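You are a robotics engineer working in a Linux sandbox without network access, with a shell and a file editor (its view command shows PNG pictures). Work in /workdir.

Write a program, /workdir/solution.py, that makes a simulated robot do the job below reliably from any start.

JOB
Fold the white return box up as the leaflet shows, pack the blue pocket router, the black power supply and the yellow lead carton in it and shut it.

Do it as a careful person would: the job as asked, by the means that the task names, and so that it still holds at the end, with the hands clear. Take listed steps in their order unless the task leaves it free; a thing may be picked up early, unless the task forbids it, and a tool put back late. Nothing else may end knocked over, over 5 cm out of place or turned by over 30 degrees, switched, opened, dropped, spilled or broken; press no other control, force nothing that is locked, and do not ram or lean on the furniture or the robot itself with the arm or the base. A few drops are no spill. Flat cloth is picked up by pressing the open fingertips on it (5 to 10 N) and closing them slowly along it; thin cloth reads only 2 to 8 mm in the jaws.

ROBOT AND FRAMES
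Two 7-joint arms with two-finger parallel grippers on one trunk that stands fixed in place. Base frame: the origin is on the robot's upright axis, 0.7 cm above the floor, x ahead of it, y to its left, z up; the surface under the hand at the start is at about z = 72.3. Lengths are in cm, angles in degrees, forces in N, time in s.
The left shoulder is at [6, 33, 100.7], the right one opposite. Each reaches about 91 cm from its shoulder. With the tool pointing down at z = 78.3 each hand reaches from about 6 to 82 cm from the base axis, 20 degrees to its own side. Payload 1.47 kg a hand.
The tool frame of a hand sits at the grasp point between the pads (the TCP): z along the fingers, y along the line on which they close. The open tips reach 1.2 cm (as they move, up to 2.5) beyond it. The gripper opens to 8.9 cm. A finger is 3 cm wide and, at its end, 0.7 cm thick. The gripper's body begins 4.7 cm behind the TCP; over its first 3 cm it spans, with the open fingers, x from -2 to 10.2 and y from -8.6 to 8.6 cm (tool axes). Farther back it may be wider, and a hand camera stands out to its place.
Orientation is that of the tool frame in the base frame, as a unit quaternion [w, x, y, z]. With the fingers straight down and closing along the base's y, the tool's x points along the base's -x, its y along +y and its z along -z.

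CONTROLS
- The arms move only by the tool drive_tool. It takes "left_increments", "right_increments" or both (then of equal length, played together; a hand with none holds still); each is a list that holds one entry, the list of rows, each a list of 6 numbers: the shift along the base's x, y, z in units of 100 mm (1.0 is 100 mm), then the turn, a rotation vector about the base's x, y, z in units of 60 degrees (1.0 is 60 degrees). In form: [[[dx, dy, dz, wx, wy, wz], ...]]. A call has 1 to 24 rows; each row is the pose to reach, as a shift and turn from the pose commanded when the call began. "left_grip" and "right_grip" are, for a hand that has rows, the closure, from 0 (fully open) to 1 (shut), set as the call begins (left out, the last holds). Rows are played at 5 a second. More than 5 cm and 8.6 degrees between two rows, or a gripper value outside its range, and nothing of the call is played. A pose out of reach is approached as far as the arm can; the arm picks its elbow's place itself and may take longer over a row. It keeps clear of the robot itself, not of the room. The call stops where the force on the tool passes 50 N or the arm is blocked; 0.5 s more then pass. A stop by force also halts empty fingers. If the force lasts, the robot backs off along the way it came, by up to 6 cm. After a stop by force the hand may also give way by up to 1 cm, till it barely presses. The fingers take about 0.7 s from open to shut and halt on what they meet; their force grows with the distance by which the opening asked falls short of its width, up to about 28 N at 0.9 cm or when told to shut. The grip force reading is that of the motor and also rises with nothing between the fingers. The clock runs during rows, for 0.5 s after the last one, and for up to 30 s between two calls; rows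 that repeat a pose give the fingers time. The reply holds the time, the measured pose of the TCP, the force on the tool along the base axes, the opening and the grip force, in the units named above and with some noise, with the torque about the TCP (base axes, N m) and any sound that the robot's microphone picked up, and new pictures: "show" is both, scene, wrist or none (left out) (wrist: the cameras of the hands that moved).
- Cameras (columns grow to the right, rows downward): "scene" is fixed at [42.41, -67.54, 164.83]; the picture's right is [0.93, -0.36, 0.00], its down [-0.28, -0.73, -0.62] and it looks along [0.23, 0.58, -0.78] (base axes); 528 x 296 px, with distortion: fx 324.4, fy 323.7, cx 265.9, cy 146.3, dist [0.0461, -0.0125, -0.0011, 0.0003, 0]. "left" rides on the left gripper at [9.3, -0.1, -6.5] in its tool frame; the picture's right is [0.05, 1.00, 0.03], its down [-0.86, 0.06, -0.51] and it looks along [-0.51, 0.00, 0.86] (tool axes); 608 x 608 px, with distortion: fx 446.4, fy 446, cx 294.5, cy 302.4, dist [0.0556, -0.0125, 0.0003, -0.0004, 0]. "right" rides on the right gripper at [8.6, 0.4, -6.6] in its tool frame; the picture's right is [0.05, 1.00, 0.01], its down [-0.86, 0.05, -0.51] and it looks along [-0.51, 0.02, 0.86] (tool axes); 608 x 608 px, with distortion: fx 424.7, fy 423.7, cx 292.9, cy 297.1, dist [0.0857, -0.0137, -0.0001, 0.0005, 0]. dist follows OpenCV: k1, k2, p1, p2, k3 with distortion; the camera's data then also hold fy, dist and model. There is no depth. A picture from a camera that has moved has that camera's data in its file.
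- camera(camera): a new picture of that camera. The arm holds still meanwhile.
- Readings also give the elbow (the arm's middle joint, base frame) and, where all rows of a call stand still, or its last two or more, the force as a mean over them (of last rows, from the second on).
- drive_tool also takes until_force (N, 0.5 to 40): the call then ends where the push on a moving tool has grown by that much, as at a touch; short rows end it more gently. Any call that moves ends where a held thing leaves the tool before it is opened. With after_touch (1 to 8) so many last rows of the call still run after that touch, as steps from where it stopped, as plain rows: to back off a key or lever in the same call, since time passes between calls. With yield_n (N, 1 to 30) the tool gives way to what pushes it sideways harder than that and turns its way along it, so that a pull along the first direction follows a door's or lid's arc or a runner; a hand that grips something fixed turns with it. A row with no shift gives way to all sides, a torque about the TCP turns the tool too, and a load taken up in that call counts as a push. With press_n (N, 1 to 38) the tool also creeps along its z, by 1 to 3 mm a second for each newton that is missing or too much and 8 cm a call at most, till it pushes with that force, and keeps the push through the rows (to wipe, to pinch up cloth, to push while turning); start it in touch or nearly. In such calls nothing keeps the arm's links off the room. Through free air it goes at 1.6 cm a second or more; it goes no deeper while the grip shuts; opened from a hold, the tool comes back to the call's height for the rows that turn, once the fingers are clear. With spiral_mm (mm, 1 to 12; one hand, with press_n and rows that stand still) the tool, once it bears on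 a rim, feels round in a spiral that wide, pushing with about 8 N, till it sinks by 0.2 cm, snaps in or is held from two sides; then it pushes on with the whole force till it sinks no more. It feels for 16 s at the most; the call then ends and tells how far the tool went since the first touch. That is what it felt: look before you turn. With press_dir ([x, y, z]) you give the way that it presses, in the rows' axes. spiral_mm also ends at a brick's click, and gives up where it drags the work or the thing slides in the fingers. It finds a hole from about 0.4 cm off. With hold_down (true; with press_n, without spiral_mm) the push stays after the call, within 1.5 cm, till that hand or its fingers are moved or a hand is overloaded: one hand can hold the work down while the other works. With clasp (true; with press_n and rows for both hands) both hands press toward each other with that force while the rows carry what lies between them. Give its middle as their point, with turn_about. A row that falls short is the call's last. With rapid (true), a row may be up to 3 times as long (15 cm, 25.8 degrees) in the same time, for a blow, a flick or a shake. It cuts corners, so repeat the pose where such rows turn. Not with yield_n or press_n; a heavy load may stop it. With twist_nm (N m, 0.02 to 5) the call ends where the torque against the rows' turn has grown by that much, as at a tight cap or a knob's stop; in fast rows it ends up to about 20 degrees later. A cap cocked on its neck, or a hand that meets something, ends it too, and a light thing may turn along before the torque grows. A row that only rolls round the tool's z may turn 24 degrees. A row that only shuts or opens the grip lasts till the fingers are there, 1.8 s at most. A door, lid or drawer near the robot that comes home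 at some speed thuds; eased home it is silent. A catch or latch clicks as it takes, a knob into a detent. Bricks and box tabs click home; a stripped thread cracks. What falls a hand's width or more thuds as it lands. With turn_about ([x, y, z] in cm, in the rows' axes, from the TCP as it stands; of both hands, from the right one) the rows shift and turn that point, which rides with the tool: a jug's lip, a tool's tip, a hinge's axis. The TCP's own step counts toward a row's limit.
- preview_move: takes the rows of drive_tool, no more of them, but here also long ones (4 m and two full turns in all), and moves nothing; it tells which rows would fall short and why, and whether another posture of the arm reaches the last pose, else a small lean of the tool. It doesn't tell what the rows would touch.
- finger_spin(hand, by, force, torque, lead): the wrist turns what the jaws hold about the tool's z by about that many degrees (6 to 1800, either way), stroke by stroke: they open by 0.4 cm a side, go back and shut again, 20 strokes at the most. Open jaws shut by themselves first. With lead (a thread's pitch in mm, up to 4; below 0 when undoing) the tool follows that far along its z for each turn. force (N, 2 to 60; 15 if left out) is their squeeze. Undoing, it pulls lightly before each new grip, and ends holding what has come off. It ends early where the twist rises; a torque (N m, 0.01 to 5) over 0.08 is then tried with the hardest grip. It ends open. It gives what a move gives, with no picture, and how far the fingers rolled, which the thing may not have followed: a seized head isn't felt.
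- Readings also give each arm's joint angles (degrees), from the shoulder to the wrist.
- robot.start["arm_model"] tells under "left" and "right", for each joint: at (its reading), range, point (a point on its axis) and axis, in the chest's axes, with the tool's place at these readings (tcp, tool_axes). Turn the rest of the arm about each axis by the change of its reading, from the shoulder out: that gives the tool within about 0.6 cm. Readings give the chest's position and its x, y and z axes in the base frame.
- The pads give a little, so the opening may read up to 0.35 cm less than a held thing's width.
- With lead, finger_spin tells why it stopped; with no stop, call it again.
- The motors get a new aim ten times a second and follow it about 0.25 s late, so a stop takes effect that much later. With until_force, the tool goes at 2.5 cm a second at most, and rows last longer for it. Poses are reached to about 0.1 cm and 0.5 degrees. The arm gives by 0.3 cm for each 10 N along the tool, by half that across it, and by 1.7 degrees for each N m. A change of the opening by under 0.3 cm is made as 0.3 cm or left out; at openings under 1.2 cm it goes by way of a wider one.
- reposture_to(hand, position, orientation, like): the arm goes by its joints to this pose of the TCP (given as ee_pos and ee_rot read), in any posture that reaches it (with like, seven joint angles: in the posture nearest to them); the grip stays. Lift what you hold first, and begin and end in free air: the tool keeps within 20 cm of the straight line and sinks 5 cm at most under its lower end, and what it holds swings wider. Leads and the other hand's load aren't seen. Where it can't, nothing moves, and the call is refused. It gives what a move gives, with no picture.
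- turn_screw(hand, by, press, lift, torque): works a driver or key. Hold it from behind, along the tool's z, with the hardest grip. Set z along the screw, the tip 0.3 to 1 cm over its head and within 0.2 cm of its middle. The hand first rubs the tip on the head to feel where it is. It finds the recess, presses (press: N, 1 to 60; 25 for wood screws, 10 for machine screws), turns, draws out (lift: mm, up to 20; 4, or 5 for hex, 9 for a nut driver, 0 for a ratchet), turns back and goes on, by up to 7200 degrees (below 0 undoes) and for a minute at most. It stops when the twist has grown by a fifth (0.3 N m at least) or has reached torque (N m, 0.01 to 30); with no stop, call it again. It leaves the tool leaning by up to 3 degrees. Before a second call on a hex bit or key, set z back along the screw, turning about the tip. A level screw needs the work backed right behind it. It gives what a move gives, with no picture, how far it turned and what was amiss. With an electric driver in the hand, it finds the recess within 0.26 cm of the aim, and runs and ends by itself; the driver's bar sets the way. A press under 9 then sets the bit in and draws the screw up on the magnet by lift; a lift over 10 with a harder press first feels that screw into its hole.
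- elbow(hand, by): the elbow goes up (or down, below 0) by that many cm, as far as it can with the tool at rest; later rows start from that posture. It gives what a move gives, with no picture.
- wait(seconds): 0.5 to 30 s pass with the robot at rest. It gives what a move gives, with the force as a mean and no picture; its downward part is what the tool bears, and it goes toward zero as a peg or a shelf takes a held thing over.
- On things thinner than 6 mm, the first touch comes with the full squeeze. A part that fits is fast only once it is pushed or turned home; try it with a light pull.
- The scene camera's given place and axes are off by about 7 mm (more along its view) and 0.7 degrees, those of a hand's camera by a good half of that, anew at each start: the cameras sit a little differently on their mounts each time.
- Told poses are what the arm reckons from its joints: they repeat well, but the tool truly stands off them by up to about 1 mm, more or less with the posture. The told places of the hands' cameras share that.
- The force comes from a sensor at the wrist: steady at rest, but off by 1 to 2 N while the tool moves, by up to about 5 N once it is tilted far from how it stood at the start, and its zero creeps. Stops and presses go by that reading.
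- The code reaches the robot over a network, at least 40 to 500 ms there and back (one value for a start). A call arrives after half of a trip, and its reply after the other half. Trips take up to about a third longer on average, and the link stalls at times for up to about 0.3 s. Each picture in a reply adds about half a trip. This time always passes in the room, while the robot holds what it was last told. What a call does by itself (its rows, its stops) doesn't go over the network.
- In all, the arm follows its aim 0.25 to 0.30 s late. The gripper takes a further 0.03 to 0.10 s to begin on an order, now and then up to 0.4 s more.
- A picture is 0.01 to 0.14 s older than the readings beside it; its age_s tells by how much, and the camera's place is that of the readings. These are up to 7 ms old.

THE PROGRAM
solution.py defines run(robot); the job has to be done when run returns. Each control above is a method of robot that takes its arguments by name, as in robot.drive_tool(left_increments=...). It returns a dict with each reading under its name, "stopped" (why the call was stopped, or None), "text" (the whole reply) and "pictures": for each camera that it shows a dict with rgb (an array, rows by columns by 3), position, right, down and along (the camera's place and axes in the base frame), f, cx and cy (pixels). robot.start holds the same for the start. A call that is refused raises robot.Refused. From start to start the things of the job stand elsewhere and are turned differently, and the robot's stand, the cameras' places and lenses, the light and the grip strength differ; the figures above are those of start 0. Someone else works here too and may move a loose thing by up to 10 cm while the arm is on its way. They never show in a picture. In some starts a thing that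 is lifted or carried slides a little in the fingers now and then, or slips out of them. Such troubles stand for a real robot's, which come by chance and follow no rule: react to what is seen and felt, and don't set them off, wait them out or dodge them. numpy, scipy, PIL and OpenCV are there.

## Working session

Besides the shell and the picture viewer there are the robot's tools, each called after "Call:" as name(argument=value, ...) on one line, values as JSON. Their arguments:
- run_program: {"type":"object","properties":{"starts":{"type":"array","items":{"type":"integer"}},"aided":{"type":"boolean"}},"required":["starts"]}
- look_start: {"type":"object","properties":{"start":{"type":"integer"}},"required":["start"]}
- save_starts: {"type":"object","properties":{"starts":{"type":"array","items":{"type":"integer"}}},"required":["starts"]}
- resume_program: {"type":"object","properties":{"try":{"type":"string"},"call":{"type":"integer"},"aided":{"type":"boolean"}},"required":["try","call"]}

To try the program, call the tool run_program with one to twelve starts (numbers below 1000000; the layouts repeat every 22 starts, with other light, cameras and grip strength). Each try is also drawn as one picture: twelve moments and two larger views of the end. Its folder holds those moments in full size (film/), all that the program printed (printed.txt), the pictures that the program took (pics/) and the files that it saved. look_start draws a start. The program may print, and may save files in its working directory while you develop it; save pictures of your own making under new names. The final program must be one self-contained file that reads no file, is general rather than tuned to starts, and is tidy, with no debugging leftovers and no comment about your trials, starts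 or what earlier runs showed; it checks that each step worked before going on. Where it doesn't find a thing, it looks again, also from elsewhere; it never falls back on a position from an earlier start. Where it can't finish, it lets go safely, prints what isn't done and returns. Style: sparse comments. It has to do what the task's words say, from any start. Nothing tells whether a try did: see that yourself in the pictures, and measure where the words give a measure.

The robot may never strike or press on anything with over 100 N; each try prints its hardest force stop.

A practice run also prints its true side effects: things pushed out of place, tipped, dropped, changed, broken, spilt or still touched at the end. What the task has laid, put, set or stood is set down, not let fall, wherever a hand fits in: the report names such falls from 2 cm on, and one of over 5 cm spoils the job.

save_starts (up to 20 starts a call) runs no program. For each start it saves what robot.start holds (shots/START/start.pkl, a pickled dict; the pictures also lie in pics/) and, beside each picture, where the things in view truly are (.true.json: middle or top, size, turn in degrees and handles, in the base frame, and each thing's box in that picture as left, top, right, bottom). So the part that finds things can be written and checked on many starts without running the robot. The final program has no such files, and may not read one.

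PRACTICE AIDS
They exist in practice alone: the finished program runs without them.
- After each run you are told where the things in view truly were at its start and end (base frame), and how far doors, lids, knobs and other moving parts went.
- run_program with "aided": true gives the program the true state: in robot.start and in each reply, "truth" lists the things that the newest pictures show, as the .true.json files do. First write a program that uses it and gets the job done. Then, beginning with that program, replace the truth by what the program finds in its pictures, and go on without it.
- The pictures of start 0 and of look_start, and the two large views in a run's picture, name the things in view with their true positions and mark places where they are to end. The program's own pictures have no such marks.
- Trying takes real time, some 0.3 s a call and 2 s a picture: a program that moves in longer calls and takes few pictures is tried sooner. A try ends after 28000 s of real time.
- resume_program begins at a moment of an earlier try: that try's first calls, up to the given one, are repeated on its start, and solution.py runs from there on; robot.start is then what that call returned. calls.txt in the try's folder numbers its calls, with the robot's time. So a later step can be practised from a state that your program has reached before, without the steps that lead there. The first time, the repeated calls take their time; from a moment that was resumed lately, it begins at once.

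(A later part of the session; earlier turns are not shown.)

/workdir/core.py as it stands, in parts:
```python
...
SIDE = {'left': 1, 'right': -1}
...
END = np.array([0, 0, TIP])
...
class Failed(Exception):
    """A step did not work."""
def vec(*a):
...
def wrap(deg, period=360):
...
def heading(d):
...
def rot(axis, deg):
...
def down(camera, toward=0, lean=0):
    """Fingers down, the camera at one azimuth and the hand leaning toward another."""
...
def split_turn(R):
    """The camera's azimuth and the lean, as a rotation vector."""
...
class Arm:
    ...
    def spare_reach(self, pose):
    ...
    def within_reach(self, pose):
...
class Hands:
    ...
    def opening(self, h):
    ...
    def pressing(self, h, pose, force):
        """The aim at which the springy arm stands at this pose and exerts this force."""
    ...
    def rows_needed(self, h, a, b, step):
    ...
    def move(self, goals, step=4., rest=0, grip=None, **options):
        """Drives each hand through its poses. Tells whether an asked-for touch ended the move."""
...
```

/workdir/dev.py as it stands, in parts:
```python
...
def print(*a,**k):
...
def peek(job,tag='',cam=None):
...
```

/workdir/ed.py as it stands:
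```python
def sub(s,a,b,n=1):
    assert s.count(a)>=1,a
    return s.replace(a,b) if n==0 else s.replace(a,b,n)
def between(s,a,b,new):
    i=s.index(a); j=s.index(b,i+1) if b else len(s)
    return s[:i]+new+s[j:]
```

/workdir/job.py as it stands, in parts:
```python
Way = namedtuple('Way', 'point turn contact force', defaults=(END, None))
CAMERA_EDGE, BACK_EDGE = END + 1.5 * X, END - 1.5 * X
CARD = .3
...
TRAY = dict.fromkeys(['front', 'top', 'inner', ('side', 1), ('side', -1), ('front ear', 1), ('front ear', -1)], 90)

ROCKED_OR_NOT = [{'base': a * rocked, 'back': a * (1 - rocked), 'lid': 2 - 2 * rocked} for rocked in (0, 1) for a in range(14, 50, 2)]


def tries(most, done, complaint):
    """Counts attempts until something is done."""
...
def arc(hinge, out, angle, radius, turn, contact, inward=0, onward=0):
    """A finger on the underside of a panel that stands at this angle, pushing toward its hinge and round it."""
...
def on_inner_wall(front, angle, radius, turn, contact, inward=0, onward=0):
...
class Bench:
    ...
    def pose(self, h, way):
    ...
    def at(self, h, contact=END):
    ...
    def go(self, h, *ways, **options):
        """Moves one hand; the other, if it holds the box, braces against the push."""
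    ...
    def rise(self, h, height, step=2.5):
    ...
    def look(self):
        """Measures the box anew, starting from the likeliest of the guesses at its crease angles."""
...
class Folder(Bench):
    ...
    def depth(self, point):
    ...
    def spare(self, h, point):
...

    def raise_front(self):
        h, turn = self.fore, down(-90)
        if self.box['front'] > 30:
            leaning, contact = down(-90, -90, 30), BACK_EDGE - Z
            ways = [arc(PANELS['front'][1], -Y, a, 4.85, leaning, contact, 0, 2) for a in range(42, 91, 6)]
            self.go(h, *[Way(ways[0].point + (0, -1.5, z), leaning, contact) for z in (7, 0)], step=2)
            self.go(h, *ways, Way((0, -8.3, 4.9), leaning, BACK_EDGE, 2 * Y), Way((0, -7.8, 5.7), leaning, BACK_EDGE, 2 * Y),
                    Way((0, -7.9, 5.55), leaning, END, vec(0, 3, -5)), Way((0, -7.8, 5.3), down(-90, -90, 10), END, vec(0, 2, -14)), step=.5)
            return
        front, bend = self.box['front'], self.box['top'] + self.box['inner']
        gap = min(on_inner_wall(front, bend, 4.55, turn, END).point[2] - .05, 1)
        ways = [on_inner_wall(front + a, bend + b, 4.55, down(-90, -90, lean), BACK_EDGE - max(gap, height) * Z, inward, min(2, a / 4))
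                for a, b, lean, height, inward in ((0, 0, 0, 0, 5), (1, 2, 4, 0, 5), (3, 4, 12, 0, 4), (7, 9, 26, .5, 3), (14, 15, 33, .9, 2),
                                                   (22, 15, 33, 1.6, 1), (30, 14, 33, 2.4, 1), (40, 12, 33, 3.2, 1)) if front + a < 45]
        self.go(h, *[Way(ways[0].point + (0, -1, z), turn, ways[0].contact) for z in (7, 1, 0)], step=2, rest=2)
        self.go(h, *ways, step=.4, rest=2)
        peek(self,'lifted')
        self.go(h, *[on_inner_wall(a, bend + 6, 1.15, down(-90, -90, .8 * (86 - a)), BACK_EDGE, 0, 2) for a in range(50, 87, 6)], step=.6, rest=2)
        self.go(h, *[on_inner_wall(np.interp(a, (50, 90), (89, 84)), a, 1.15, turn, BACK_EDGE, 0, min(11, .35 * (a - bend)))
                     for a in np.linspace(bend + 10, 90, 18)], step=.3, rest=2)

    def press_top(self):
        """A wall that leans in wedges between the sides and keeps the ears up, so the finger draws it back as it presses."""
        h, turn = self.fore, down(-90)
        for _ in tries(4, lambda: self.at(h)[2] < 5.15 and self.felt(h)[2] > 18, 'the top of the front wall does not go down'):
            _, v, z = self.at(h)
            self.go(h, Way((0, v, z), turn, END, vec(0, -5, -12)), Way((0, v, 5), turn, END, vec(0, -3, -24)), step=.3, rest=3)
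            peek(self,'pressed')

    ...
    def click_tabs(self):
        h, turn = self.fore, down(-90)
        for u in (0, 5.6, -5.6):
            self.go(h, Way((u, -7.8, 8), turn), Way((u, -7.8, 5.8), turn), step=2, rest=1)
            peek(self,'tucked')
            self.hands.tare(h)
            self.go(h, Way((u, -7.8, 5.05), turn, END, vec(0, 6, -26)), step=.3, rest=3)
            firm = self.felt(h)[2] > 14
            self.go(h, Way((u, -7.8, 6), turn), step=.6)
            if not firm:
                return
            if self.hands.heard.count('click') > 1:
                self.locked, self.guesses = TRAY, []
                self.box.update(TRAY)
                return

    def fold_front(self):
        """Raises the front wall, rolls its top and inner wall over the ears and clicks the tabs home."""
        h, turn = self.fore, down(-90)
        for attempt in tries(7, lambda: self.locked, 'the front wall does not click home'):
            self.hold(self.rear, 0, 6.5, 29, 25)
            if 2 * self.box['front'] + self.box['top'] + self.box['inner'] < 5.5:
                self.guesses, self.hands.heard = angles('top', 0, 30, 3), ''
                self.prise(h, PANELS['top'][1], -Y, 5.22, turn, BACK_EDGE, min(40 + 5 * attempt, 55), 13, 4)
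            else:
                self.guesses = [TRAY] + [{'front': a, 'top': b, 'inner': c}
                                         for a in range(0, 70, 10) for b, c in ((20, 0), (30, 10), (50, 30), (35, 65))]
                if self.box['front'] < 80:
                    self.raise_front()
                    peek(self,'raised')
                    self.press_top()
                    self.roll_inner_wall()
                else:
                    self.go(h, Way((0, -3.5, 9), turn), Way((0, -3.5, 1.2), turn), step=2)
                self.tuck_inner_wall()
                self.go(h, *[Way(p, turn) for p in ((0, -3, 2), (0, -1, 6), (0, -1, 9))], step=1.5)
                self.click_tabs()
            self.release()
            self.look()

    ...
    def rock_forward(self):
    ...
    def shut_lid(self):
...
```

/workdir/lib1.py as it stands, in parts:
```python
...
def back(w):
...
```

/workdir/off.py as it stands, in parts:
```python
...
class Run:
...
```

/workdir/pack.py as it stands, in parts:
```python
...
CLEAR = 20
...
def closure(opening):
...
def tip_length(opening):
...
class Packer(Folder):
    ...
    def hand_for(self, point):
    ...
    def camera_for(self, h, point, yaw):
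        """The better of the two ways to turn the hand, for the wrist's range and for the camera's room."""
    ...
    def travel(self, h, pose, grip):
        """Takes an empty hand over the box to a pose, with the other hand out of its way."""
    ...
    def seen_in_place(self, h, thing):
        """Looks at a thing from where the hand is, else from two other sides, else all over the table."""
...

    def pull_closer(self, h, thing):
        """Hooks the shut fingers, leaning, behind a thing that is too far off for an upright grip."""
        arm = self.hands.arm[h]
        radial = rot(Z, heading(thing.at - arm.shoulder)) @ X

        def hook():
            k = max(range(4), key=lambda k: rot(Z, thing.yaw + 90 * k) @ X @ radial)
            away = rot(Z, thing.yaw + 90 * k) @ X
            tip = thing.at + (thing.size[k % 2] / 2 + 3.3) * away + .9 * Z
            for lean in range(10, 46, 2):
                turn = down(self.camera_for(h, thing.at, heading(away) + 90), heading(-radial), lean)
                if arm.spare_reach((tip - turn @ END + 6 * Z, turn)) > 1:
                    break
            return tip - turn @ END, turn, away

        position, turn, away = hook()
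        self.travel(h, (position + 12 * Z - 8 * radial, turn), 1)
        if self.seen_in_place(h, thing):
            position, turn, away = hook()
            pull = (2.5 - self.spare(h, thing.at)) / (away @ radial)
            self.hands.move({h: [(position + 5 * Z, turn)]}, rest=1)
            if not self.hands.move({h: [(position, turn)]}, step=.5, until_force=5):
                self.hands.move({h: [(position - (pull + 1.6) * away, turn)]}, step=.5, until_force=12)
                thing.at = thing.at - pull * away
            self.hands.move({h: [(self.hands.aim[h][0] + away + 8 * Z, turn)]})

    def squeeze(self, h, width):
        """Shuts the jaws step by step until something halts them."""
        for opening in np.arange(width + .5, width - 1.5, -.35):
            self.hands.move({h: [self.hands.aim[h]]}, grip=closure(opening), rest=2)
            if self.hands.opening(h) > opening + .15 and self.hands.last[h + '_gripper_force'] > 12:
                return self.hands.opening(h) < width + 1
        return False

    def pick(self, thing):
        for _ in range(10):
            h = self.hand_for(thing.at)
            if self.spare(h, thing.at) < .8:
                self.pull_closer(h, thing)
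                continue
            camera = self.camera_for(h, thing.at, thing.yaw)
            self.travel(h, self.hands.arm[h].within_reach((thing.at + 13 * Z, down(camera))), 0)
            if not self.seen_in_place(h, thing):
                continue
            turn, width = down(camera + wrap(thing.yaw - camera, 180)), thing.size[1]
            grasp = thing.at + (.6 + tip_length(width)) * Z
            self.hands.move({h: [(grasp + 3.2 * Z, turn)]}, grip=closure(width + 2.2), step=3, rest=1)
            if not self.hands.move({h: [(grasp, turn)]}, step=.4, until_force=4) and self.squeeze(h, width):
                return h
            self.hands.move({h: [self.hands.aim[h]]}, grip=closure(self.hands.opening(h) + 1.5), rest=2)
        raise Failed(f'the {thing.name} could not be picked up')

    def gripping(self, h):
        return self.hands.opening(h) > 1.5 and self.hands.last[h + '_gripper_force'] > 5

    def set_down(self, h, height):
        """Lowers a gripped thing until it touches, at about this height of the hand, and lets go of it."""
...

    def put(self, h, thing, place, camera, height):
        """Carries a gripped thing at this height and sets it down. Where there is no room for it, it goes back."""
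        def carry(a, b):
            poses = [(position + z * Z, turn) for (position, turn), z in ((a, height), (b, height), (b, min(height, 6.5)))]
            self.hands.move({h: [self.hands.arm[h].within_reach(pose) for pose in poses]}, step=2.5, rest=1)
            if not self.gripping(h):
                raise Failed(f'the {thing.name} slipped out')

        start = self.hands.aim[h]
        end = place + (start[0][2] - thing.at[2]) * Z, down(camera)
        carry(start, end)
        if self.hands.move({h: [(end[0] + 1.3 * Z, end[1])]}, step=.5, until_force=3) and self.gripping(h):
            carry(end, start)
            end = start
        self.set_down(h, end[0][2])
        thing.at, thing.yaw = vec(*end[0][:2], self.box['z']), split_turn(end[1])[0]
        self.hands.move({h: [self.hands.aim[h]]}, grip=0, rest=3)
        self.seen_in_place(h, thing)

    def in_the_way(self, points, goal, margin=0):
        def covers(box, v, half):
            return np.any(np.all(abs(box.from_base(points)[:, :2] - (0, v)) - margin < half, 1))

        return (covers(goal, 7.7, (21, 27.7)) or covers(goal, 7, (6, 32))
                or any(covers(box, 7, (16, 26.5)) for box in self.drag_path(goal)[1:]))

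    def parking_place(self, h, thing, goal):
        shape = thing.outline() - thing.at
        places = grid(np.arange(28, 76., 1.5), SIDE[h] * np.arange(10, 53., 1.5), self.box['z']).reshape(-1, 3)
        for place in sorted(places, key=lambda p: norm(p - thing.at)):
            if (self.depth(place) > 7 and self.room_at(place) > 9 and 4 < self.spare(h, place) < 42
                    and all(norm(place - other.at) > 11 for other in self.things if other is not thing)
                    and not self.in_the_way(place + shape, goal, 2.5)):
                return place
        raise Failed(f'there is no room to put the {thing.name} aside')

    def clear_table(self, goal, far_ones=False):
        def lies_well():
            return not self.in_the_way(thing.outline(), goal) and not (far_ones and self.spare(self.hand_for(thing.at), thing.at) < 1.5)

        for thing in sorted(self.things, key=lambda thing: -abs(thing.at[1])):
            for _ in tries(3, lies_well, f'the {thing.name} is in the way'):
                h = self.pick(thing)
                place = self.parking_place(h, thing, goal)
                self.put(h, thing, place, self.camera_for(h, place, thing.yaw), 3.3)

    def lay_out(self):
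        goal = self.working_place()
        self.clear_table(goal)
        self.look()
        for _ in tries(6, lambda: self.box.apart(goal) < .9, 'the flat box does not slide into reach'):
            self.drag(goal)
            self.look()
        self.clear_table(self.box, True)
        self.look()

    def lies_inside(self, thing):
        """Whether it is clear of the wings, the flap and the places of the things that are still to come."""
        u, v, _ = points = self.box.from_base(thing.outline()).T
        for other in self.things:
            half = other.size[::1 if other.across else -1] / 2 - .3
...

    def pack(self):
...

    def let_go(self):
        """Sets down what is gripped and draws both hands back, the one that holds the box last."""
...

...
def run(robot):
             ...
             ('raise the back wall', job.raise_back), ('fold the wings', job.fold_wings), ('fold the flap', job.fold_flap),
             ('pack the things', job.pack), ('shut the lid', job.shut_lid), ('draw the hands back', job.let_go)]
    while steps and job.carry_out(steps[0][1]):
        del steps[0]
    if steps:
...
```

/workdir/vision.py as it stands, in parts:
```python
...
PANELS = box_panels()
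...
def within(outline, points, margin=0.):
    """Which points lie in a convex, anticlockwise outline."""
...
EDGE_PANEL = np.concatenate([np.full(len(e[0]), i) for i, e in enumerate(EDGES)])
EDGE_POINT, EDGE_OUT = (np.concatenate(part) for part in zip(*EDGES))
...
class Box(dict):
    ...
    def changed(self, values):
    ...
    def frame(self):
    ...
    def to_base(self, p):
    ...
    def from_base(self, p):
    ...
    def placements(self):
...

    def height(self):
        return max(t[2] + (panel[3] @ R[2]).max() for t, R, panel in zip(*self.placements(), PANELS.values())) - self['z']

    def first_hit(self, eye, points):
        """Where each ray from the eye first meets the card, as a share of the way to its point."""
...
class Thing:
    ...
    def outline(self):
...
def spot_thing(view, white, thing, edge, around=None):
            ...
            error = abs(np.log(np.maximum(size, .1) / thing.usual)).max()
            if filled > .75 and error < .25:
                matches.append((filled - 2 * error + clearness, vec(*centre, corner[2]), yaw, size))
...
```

```bash
cd /workdir && ./C 058_start0 22 82 110 | grep -E "blue|black|yello|lay_out|pull"; grep -E "^ +[0-9]+ (blue|black|yello)" runs/058_start0/log.txt | head -12; echo; sed -n 1,16p runs/058_start20/log.txt | cut -c1-120; ./C 058_start17 440 470 140; python3 - <<'EOF'
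exec(open('/workdir/off.py').read())
R=Run('058_start20'); R2=Run('058_start17')
ims=[cv2.resize(cv2.imread(r.pic[n]),(380,380)) for r,n in ((R,44),(R,47),(R,50),(R,53),(R2,463),(R2,466),(R2,470),(R2,478))]
cv2.imwrite('/workdir/v/a.png',np.vstack([np.hstack(ims[:4]),np.hstack(ims[4:])]))
EOF
```

```text
51 lay_out t92 q0.91 (63.8,-1.4,-95.5) err[-.04 -.01 -.11]-.06
61 lay_out t111 q0.90 (57.9,8.0,-94.3) err[-.02 -.01 -.11]-.00
70 lay_out t125 q0.90 (56.8,8.9,-94.2) err[-.02 .01 -.11]-.04
74 pull_closer:1306 B[35.84 54.36 5.87][-.1 -.3 .3] 
75 pull_closer:1307 B[35.9 54.35 2.62][-.3 .4 .7] {stopped: stopped in row 9 (right hand): the force on the to
76 pull_closer:1310 B[36.74 54.68 10.74][-.1 .1 .7] 
81 pull_closer:1306 B[40.58 54.98 6.63][-.4 .1 -.6] {right hand out of reach, approached as far as the arm can
  29 blue  True [ 82.63 -45.46] 67 [8.71 5.83] err[0.13 0.14] -0
  29 black True [ 55.11 -35.82] 158 [5.4  3.81] err[ 0.61 -0.22] -1
  29 yello True [57.25 31.59] 62 [9.21 4.7 ] err[ 0.05 -0.31] 1
  32 yello True [57.08 31.55] 61 [9.29 4.98] err[-0.12 -0.35] 0
  48 yello True [60.98 41.56] 61 [9.27 4.97] err[-0.22 -0.34] -0
  73 blue  True [ 82.83 -45.43] 66 [8.49 5.85] err[0.33 0.17] -1
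  78 blue  True [ 88.71 -46.52] 66 [8.41 5.74] err[0.31 0.18] -0
  80 blue  True [ 88.79 -46.53] 66 [8.51 5.81] err[0.39 0.17] -0
  92 blue  True [ 88.77 -46.52] 66 [8.5  5.82] err[0.37 0.18] -0
  104 blue  True [ 88.75 -46.57] 66 [8.53 5.82] err[0.35 0.13] -0

21 survey t39 q0.87 (58.9,-7.9,91.5) err[0.02 0.15 0.01]0.05
edge [43.8   0.   72.76] 6.6
  29 blue  True [76.14 37.91] 56 [7.56 5.37] err[0.04 0.21] 0
  29 black True [ 54.67 -33.45] 124 [5.75 4.02] err[ 0.47 -0.65] -0
  29 yello True [ 84.16 -28.75] 129 [9.68 4.79] err[ 0.16 -0.05] -0
  32 black True [ 54.47 -32.95] 124 [5.31 4.41] err[ 0.27 -0.15] -0
  44 black False true [59.6, -40.9, 73.8]
  47 black True [ 47.92 -49.93] 97 [5.56 3.42] err[-11.68  -9.03] -25
  50 black False true [59.6, -40.9, 73.8]
  53 black False true [59.6, -40.9, 73.8]
  57 black True [ 59.94 -41.54] 121 [5.75 3.92] err[ 0.34 -0.64] -1
  60 black True [ 59.71 -41.12] 122 [5.23 4.05] err[ 0.11 -0.22] 0
  73 black True [ 59.62 -41.52] 120 [5.73 4.12] err[ 0.22 -0.32] -3
76 lay_out t124 q0.88 (58.9,-7.9,91.5) err[0.03 0.12 0.01]0.05
85 lay_out t137 q0.88 (56.3,-8.8,95.2) err[0.01 0.11 0.01]-0.03
94 lay_out t150 q0.89 (56.2,-8.9,95.5) err[-0.    0.04  0.01]-0.03
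441 pack t801 q0.55 (51.6,9.1,-89.3)
442 rise:702 F[.05 -12.04 19.3][.5 -.2 -.2] 
443 travel:1265 F[-5.35 -24.85 25.6][.3 -.2 -.5] 
444 travel:1267 B[13.32 41.87 10.57][-.1 -. -.4] g0.00 w8.88 .0 
446 pick:1332 B[13.38 41.78 3.67][-.4 .4 .3] g0.23 w6.88 .1 
447 pick:1333 B[13.43 41.81 .48][-.2 .4 .4] w6.88 .0 
448 squeeze:1315 B[13.41 41.8 .46][-.5 .4 .4] g0.42 w5.16 .1 
449 squeeze:1315 B[13.41 41.8 .47][-.4 .4 .4] g0.46 w4.76 .0 
450 squeeze:1315 B[13.41 41.8 .47][-.5 .4 .4] g0.50 w4.48 .1 
451 squeeze:1315 B[13.41 41.8 .47][-.5 .4 .5] g0.54 w4.2 2.8 
452 squeeze:1315 B[13.41 41.8 .48][-.5 .4 .7] g0.58 w4.16 16.7 
453 carry:1354 B[9.1 24.94 19.36][-. .6 -.1] w4.16 16.0 
454 carry:1354 B[3.62 3.16 7.83][-.5 .2 .1] w3.72 .1 {stopped: stopped in row 14 (right hand): the held thing left the tool; the commanded p
455 let_go:1436 B[3.71 3.19 14.86][-.1 .5 .3] w3.72 .1 
456 rise:702 B[3.66 3.2 20.01][-.6 .3 .2] w3.72 .1 
457 look:743 F[-.01 -12. 17.04][.3 .2 -.2] g1.00 w0.0 23.0 B[-.03 27. 21.99][-.3 .4 .2] g1.00 w0.0 20.7 
459 carry_out t833 q0.55 (51.6,9.1,-89.3) bear+ 91
460 rise:702 F[-.03 -12.1 19.29][.4 -.1 -.2] 
461 travel:1265 F[-5.39 -24.89 25.58][.3 . .1] 
462 travel:1267 B[13.31 41.79 10.55][-.1 .1 -.2] g0.00 w8.88 .0 
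464 rise:702 B[13.29 41.77 20.05][-.3 .4 .3] w8.88 .1 
465 seen_in_place:1279 B[5.29 41.76 19.99][-.3 .3 .2] w8.88 .1 
467 seen_in_place:1281 B[13.35 41.75 10.64][-.4 .7 .6] w8.88 .1 
468 rise:702 B[13.28 41.76 20.05][-.3 -.1 .] w8.88 .0 
469 seen_in_place:1279 B[8.87 41.78 21.13][-. .1 -.1] w8.88 .0 
```

View /workdir/v/a.png

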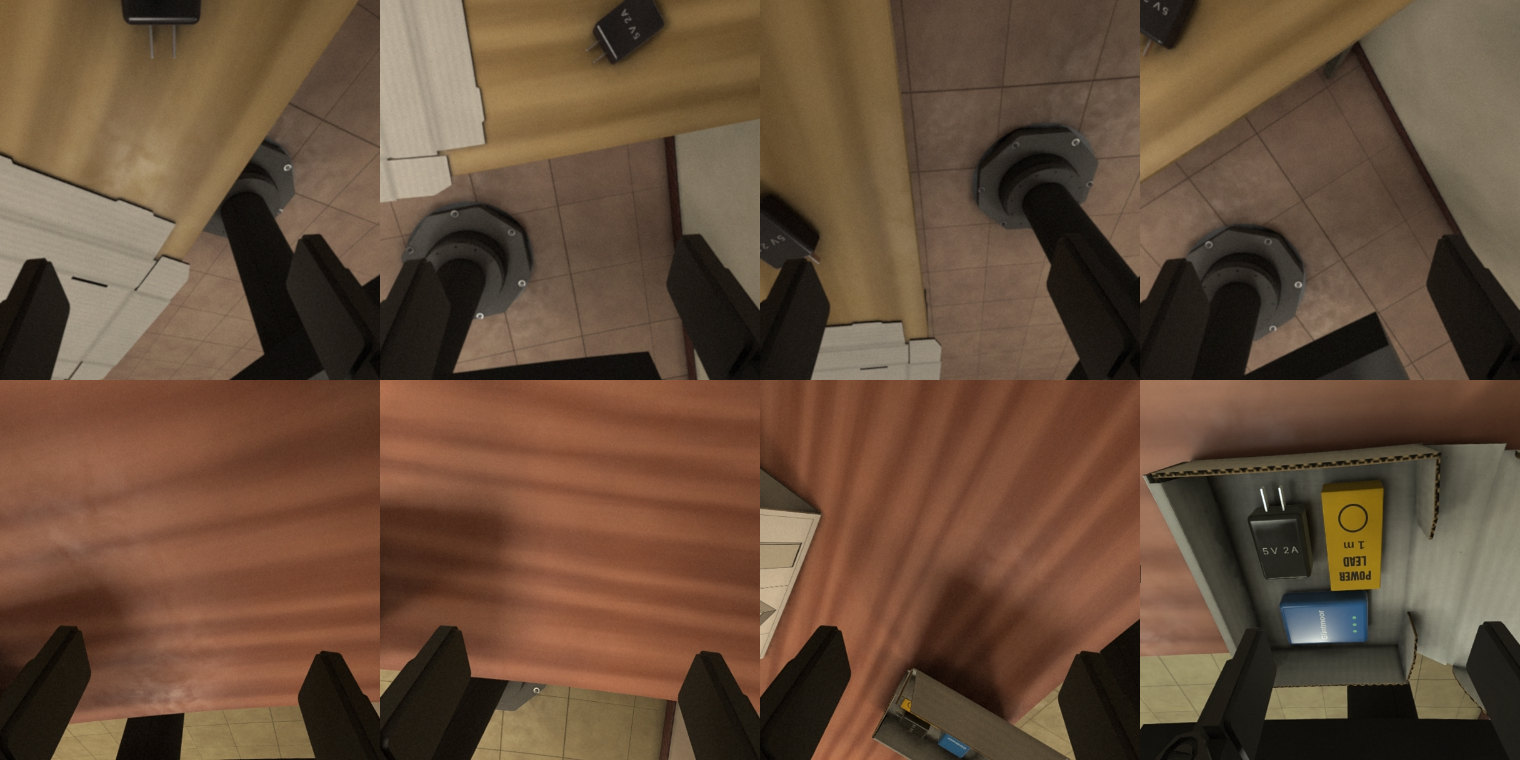

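```bash
cd /workdir && ./C 058_start20 32 44 150; grep -h "held thing left\|slipped" runs/05*/log.txt | cut -c1-110
```

```text
33 pick:1332 F[-5.07 -24.96 3.71][.5 -.1 .1] g0.26 w6.57 .0 
34 pick:1333 F[-5.07 -24.92 .46][.3 -.1 -.1] w6.57 .1 
35 squeeze:1315 F[-5.09 -24.91 .47][.3 -.2 .1] g0.45 w4.87 .1 
36 squeeze:1315 F[-5.09 -24.91 .47][.3 -.1 .1] g0.49 w4.56 .2 
37 squeeze:1315 F[-5.09 -24.91 .47][.3 -.1 .] g0.53 w4.15 .1 
38 squeeze:1315 F[-5.09 -24.91 .47][.2 -.1 .1] g0.57 w3.88 .1 
39 squeeze:1315 F[-5.09 -24.91 .47][.3 -.1 .] g0.61 w3.47 .0 
40 squeeze:1315 F[-5.09 -24.91 .47][.3 -.1 .] g0.64 w3.16 .1 
41 pick:1335 F[-5.09 -24.91 .47][.3 -.1 .1] g0.48 w4.68 .1 
42 rise:702 F[-5.1 -24.92 8.97][-.2 . -.3] w4.68 .1 
43 travel:1267 F[-5.07 -24.92 10.6][.3 .1 .1] g0.00 w8.87 .0 
PRINT 59 Trouble: the blue pocket router slipped out
  ! 454 carry:1354 B[3.62 3.16 7.83][-0.5  0.2  0.1] g-1.00 w3.72 0.1 {'stopped': 'stopped in row 14 (right ha
PRINT 454 Trouble: stopped in row 14 (right hand): the held thing left the tool; the commanded pose is now the
```

```bash
cd /workdir && python3 - <<'EOF'
exec(open('/workdir/ed.py').read())
s=open('/workdir/vision.py').read()
s=sub(s,"if filled > .75 and error < .25:","if filled > .75 and error < .25 and (centre - corner[:2]) @ inward[:2] > 0:")
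s=between(s,"    def height(self):","    def first_hit",'''    def rim(self):
        t, R = (part[EDGE_PANEL] for part in self.placements())
        return t + np.einsum('nij,nj->ni', R, EDGE_POINT)

    def height(self):
        return self.rim()[:, 2].max() - self['z']

    def passing_height(self, point):
        """How high a thing must be carried at this point for it and the hand to clear the box."""
        x, y, z = (self.rim() - vec(*point[:2], self['z'])).T
        return max(3.3, *(1.1 * z + 1.3 - 2 * np.maximum(np.hypot(x, y) - 9, 0)))

''')
open('/workdir/vision.py','w').write(s)
s=open('/workdir/pack.py').read()
s=between(s,"    def pull_closer","    def squeeze",'''    def pull_closer(self, h, thing):
        """Draws a thing that is too far off for an upright grip nearer, under the leaning fingertips."""
        arm = self.hands.arm[h]
        bearing = heading(thing.at - arm.shoulder)
        away = rot(Z, bearing) @ X
        for lean in range(16, 56, 2):
            turn = down(bearing, bearing + 180, lean)
            if arm.spare_reach((thing.at + 6 * Z - turn @ BACK_EDGE, turn)) > 3:
                break
        self.travel(h, arm.within_reach((thing.at + 3 * Z - 11 * turn[:, 2], turn)), 1)
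        if not self.seen_in_place(h, thing):
            return
        position = thing.at - turn @ BACK_EDGE - .8 * away
        self.hands.move({h: [(position + 4.2 * Z, turn)]}, rest=1)
        if self.hands.move({h: [(position + 1.3 * Z, turn)]}, step=.2, until_force=2):
            position, pull = self.hands.pose(h)[0], (2.8 - self.spare(h, thing.at)) * away
            self.hands.move({h: [self.hands.pressing(h, (position - share * pull, turn), -6 * Z - drag * away)
                                 for share, drag in ((0, 0), (.1, 2), (1, 2))]}, step=.4, rest=1)
            thing.at = thing.at - pull
        self.rise(h, 7)

''')
open('/workdir/pack.py','w').write(s)
EOF
./B 058_start0:70 'job.clear_table(job.box, True)'
```

```text
(no output)
```

Call:
resume_program(try="058_start0", call=70, aided=true)

```text
start 0: the program ran to its end; ended at 204 s after 42 calls; force stops 0; side effects: none; picture: runs/062_start0/film.png
truly, at the start (base frame, cm): white return box middle [63.9, -1.4, 72.5], turned 174.0 degrees; blue pocket router middle [82.5, -45.6, 73.4], turned 157.0 degrees; white return box inside top [63.8, -1.5, 72.6], turned 174.0 degrees; black power supply middle [54.5, -35.6, 73.6], turned 69.0 degrees; yellow lead carton middle [57.2, 31.9, 73.5], turned 151.0 degrees; white return box right lid wing middle [50.4, -21.0, 72.5], turned to 0.0 degrees (shut 90.0, open 0.0); white return box right front ear middle [52.5, 10.5, 72.5], turned to -0.0 degrees (shut 90.0, open 0.0); white return box right back ear middle [50.4, -10.6, 72.5], turned to 0.0 degrees (shut 90.0, open 0.0); white return box right side middle [51.4, -0.1, 72.5], turned to 0.0 degrees (shut 90.0, open 0.0); white return box lid middle [61.9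, -21.8, 72.5], turned to 0.0 degrees (shut 90.0, open 0.0); white return box lid flap middle [60.9, -31.3, 72.5], turned to 0.0 degrees (shut 90.0, open 0.0); white return box front wall middle [64.9, 9.1, 72.5], turned to -0.0 degrees (shut 90.0, open 0.0); white return box wall top middle [65.2, 11.8, 72.5], turned to -0.0 degrees (shut 90.0, open 0.0); white return box back wall middle [62.8, -11.8, 72.5], turned to -0.0 degrees (shut 90.0, open 0.0); white return box inner wall middle [65.4, 14.4, 72.5], turned to 0.0 degrees (shut 90.0, open 0.0); white return box left lid wing middle [73.3, -23.2, 72.5], turned to 0.0 degrees (shut 90.0, open 0.0)
truly, at the end (base frame, cm): white return box middle [56.8, 8.9, 72.5], turned 176.0 degrees; blue pocket router middle [73.1, -44.3, 73.4], turned 155.0 degrees; white return box inside top [56.8, 8.7, 72.6], turned 176.0 degrees; black power supply middle [54.5, -35.6, 73.6], turned 69.0 degrees; yellow lead carton middle [61.2, 41.9, 73.5], turned 151.0 degrees; white return box right front ear middle [45.1, 20.5, 72.5], turned to 0.0 degrees (shut 90.0, open 0.0); white return box inner wall middle [57.9, 24.7, 72.5], turned to 0.0 degrees (shut 90.0, open 0.0); white return box wall top middle [57.7, 22.1, 72.5], turned to -0.0 degrees (shut 90.0, open 0.0); white return box front wall middle [57.5, 19.4, 72.5], turned to -0.0 degrees (shut 90.0, open 0.0); white return box left lid wing middle [66.7, -12.7, 72.5], turned to 0.0 degrees (shut 90.0, open 0.0); white return box right side middle [44.3, 9.8, 72.5], turned to 0.0 degrees (shut 90.0, open 0.0); box leaflet middle [100.1, -15.6, 85.6], turned -92.0 degrees; white return box lid middle [55.3, -11.6, 72.5], turned to 0.0 degrees (shut 90.0, open 0.0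); white return box left front ear middle [70.0, 18.7, 72.5], turned to 0.0 degrees (shut 90.0, open 0.0); white return box left back ear middle [68.5, -2.5, 72.5], turned to 0.0 degrees (shut 90.0, open 0.0); white return box right back ear middle [43.5, -0.6, 72.5], turned to 0.0 degrees (shut 90.0, open 0.0)
truly, parts that move: white return box right lid wing turns from 90 (shut) to 0 (open) degrees: 0 at the start, 0 to 0 on the way, 0 at the end; white return box right front ear turns from 90 (shut) to 0 (open) degrees: -0 at the start, -0 to -0 on the way, 0 at the end; white return box right back ear turns from 90 (shut) to 0 (open) degrees: 0 at the start, 0 to 0 on the way, 0 at the end; white return box right side turns from 90 (shut) to 0 (open) degrees: 0 at the start, 0 to 0 on the way, 0 at the end; white return box lid turns from 90 (shut) to 0 (open) degrees: 0 at the start, 0 to 0 on the way, 0 at the end; white return box lid flap turns from 90 (shut) to 0 (open) degrees: 0 at the start, 0 to 0 on the way, 0 at the end; white return box front wall turns from 90 (shut) to 0 (open) degrees: -0 at the start, -0 to -0 on the way, -0 at the end; white return box wall top turns from 90 (shut) to 0 (open) degrees: -0 at the start, -0.1 to -0 on the way, -0 at the end
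```

```bash
cd /workdir && ./C 062_start0 70 112 100 | grep -E "pull"; cat runs/062_start0/log.txt | cut -c1-100
```

```text
79 pull_closer:1323 B[30.32 52.55 4.75][-.3 .1 -.1] 
80 pull_closer:1324 B[30.4 52.47 1.89][-.1 . -.1] 
91 pull_closer:1323 B[35.84 53.2 5.19][-.2 .2 -.1] 
92 pull_closer:1324 B[35.9 53.24 3.17][-.4 . .7] {stopped: stopped in row 12 (right hand): the force
93 pull_closer:1326 B[29.61 52.57 3.18][2. .8 6.9] 
94 pull_closer:1326 B[22.21 51.92 3.16][1. .9 8.2] 
  74 blue  False true [82.5, -45.6, 73.4]
  77 blue  True [ 82.65 -45.58] 67 [8.89 6.  ] err[0.15 0.02] -0
  84 blue  True [ 88.39 -46.69] 66 [8.88 5.87] err[0.19 0.01] -0
  86 blue  False true [88.2, -46.7, 73.4]
  89 blue  True [ 88.37 -46.7 ] 66 [8.9 6. ] err[ 0.17 -0.  ] -0
  98 blue  True [ 74.05 -44.46] 66 [8.47 6.08] err[-0.15 -0.16] -0
  112 blue  True [ 72.98 -44.43] 66 [8.48 6.16] err[-0.12 -0.13] 1
```

```bash
cd /workdir && python3 - <<'EOF'
exec(open('/workdir/ed.py').read())
s=open('/workdir/pack.py').read()
s=sub(s,"(thing.at + 3 * Z - 11 * turn[:, 2], turn)","(thing.at - 22 * turn[:, 2], turn)")
s=sub(s,"(2.8 - self.spare(h, thing.at)) * away","(3.5 - 1.15 * self.spare(h, thing.at)) * away")
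s=between(s,"    def pick(self","    def gripping",'''    def pick(self, h, thing):
        camera, width = split_turn(self.hands.aim[h][1])[0], thing.size[1]
        turn = down(camera + wrap(thing.yaw - camera, 180))
        grasp = thing.at + (.6 + CARD * self.in_box(thing.at) + tip_length(width)) * Z
        self.hands.move({h: [(grasp + 6 * Z, turn)]}, grip=closure(width + 2.2 - self.in_box(thing.at)), step=3, rest=1)
        if not self.hands.move({h: [(grasp, turn)]}, step=.4, until_force=4) and self.squeeze(h, width):
            return True
        self.hands.move({h: [self.hands.aim[h]]}, grip=closure(self.hands.opening(h) + 1), rest=2)
        return False

''')
s=between(s,"    def put(self","    def in_the_way",'''    def carry(self, h, thing, a, b):
        """Takes a gripped thing from over one place to over another, as low as the box allows."""
        path = [a] + self.hands.between(h, a, b, self.hands.rows_needed(h, a, b, 2.5))
        path = [(position + self.box.passing_height(position) * Z, turn) for position, turn in path]
        try:
            self.hands.move({h: [self.hands.arm[h].within_reach(pose) for pose in path]}, step=2.5, rest=1)
        finally:
            position, turn = self.hands.pose(h)
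            thing.at, thing.yaw = vec(*position[:2], self.box['z']), split_turn(turn)[0]
        if not self.gripping(h):
            raise Failed(f'the {thing.name} slipped out')

    def put(self, h, thing, place, camera):
        """Sets a gripped thing down at a place. Where there is no room for it, it goes back."""
        start = self.hands.aim[h]
        end = place + (start[0][2] - self.box['z'] - CARD * self.in_box(start[0])) * Z, down(camera)
        self.carry(h, thing, start, end)
        if self.hands.move({h: [(end[0] + 1.3 * Z, end[1])]}, step=.5, until_force=3) and self.gripping(h):
            self.carry(h, thing, end, start)
            end = start
        self.set_down(h, end[0][2])
        self.hands.move({h: [self.hands.aim[h]]}, grip=0, rest=3)

    def bring(self, thing, lies_well, destination):
        """Moves a thing until it is seen to lie well."""
        for _ in range(12):
            h = self.hand_for(thing.at)
            if self.spare(h, thing.at) < .8:
                self.pull_closer(h, thing)
                continue
            self.travel(h, self.hands.arm[h].within_reach((thing.at + 13 * Z, down(self.camera_for(h, thing.at, thing.yaw)))), 0)
            seen = self.seen_in_place(h, thing)
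            if seen and not lies_well(thing) and self.pick(h, thing):
                self.put(h, thing, *destination(h, thing))
                seen = self.seen_in_place(h, thing)
            if seen and lies_well(thing):
                return
        raise Failed(f'the {thing.name} could not be brought to its place')

''')
s=sub(s,"                return place\n","                return place, self.camera_for(h, place, thing.yaw)\n")
s=between(s,"    def clear_table","    def lay_out",'''    def clear_table(self, goal, far_ones=False):
        def lies_well(thing):
            return not self.in_the_way(thing.outline(), goal) and not (far_ones and self.spare(self.hand_for(thing.at), thing.at) < 1.5)

        for thing in sorted(self.things, key=lambda thing: -abs(thing.at[1])):
            if not lies_well(thing):
                self.bring(thing, lies_well, lambda h, thing: self.parking_place(h, thing, goal))

''')
s=between(s,"    def lies_inside","    def let_go",'''    def in_box(self, point):
        return bool(self.locked) and within(PANELS['base'][3], self.box.from_base(point))

    def lies_inside(self, thing):
        """Whether it is clear of the wings, the flap and the places of the things that are still to come."""
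        u, v, _ = points = self.box.from_base(thing.outline()).T
        for other in self.things:
            half = other.size[::1 if other.across else -1] / 2 - .3
            if other is not thing and other.name not in self.packed and np.all(abs(points[:2].T - other.slot) < half, 1).any():
                return False
        return np.all(abs(u) < 9.1) and np.all(abs(v - .6) < 7.4)

    def slot(self, h, thing):
        return self.box.to_base((*thing.slot, CARD)), heading(self.box.frame()[1] @ (X if thing.across else -Y))

    def pack(self):
        self.rock_forward()
        for thing in self.things:
            for _ in tries(3, lambda: thing.name in self.packed, f'the {thing.name} does not lie in the box'):
                self.bring(thing, self.lies_inside, self.slot)
                for h in SIDE:
                    self.rise(h, CLEAR)
                self.look()
                if self.lies_inside(thing):
                    self.packed.append(thing.name)

''')
open('/workdir/pack.py','w').write(s)
EOF
grep -h "shut_lid" runs/05[48]_start*/log.txt | cut -c1-150
```

```text
532 shut_lid t986 q0.57 (51.7,9.5,-83.7) back 90 lid 91/93 flap 67/87 bear+ 90 bear- 90
513 shut_lid t1185 q0.62 (51.9,-9.1,95.8) back 90 lid 92/95 flap 67/85 bear+ 90 bear- 90
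```

```bash
cd /workdir && python3 - <<'EOF'
exec(open('/workdir/ed.py').read())
s=open('/workdir/job.py').read()
s=between(s,"    def raise_front","    def press_top",'''    def raise_rolled_front(self):
        h, leaning, contact = self.fore, down(-90, -90, 30), BACK_EDGE - Z
        ways = [arc(PANELS['front'][1], -Y, a, 4.85, leaning, contact, 0, 2) for a in range(42, 91, 6)]
        self.go(h, *[Way(ways[0].point + (0, -1.5, z), leaning, contact) for z in (7, 0)], step=2)
        self.go(h, *ways, Way((0, -8.3, 4.9), leaning, BACK_EDGE, 2 * Y), Way((0, -7.8, 5.7), leaning, BACK_EDGE, 2 * Y),
                Way((0, -7.9, 5.55), leaning, END, vec(0, 3, -5)), Way((0, -7.8, 5.3), down(-90, -90, 10), END, vec(0, 2, -14)), step=.5)

    def raise_front(self):
        """Pushes on the inner wall close to its crease, so that the wall's top folds before the inner wall does."""
        h, turn = self.fore, down(-90)
        front, bend = self.box['front'], self.box['top'] + self.box['inner']
        if bend > 78:
            return self.raise_rolled_front()
        gap = min(on_inner_wall(front, bend, 4.55, turn, END).point[2] - .05, 1)
        lift = [on_inner_wall(front + a, bend + b, 4.55, down(-90, -90, lean), BACK_EDGE - max(gap, height) * Z, inward, min(2, a / 4))
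                for a, b, lean, height, inward in ((0, 0, 0, 0, 5), (1, 2, 4, 0, 5), (3, 4, 12, 0, 4), (7, 9, 26, .5, 3), (14, 15, 33, .9, 2),
                                                   (22, 15, 33, 1.6, 1), (30, 14, 33, 2.4, 1), (40, 12, 33, 3.2, 1)) if front + a < 45]
        swing = [on_inner_wall(a, bend + 6, 1.15, down(-90, -90, .8 * (86 - a)), BACK_EDGE, 0, 2) for a in range(50, 87, 6)]
        first = (lift + swing)[0]
        self.go(h, *[Way(first.point + (0, -1, z), first.turn, first.contact) for z in (7, 1, 0)], step=2, rest=2)
        if lift:
            self.go(h, *lift, step=.4, rest=2)
        peek(self,'lifted')
        self.go(h, *swing, step=.6, rest=2)
        self.go(h, *[on_inner_wall(np.interp(a, (50, 90), (89, 84)), a, 1.15, turn, BACK_EDGE, 0, min(11, .35 * (a - bend)))
                     for a in np.linspace(bend + 10, 90, 18)], step=.3, rest=2)

''')
s=sub(s,"""            if not firm:
                return
            if self.hands.heard.count('click') > 1:
                self.locked, self.guesses = TRAY, []
                self.box.update(TRAY)
                return
""","""            if not firm:
                return
            self.box, self.guesses = self.box.changed(TRAY), []
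            if self.hands.heard.count('click') > 1:
                self.locked = TRAY
                return
""")
s=between(s,"                self.guesses = [TRAY] + [{","                if self.box['front'] < 80","                self.guesses = [TRAY] + SPRUNG_BACK\n")
s=sub(s,"""
ROCKED_OR_NOT""","""SPRUNG_BACK = [{'front': a, 'top': b, 'inner': c} for a in range(0, 73, 8)
               for b, c in ((8, 4), (20, 8), (34, 10), (45, 15), (50, 26), (50, 42), (45, 63))]
ROCKED_OR_NOT""")
s=s.rstrip('\n')+'''

    def overhang(self):
        return -self.depth(self.box.to_base(PANELS['base'][3])).min()

    def slide_onto_table(self):
        for _ in tries(3, lambda: self.overhang() < 0, "the box hangs over the table's edge"):
            shift = self.overhang() + 2
            self.go(self.fore, Way((-13.5, 0, 9), down(-90)))
            self.go(self.fore, *[Way((u, 0, z), down(-90)) for u, z in ((-13.5, 2), (shift - 11.65, 2), (shift - 13.5, 2))], step=.5)
            self.box['x'], self.box['y'], _ = self.box.to_base(shift * X)
            self.look()
        self.shut_lid()
'''
open('/workdir/job.py','w').write(s)
s=open('/workdir/pack.py').read()
s=sub(s,"('shut the lid', job.shut_lid), ('draw","('shut the lid', job.shut_lid),\n             ('leave the box wholly on the table', job.slide_onto_table), ('draw")
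open('/workdir/pack.py','w').write(s)
EOF
./B dev; python3 -c "print([(s,s%22) for s in range(110,132)])"
```

```text
[(110, 0), (111, 1), (112, 2), (113, 3), (114, 4), (115, 5), (116, 6), (117, 7), (118, 8), (119, 9), (120, 10), (121, 11), (122, 12), (123, 13), (124, 14), (125, 15), (126, 16), (127, 17), (128, 18), (129, 19), (130, 20), (131, 21)]
```

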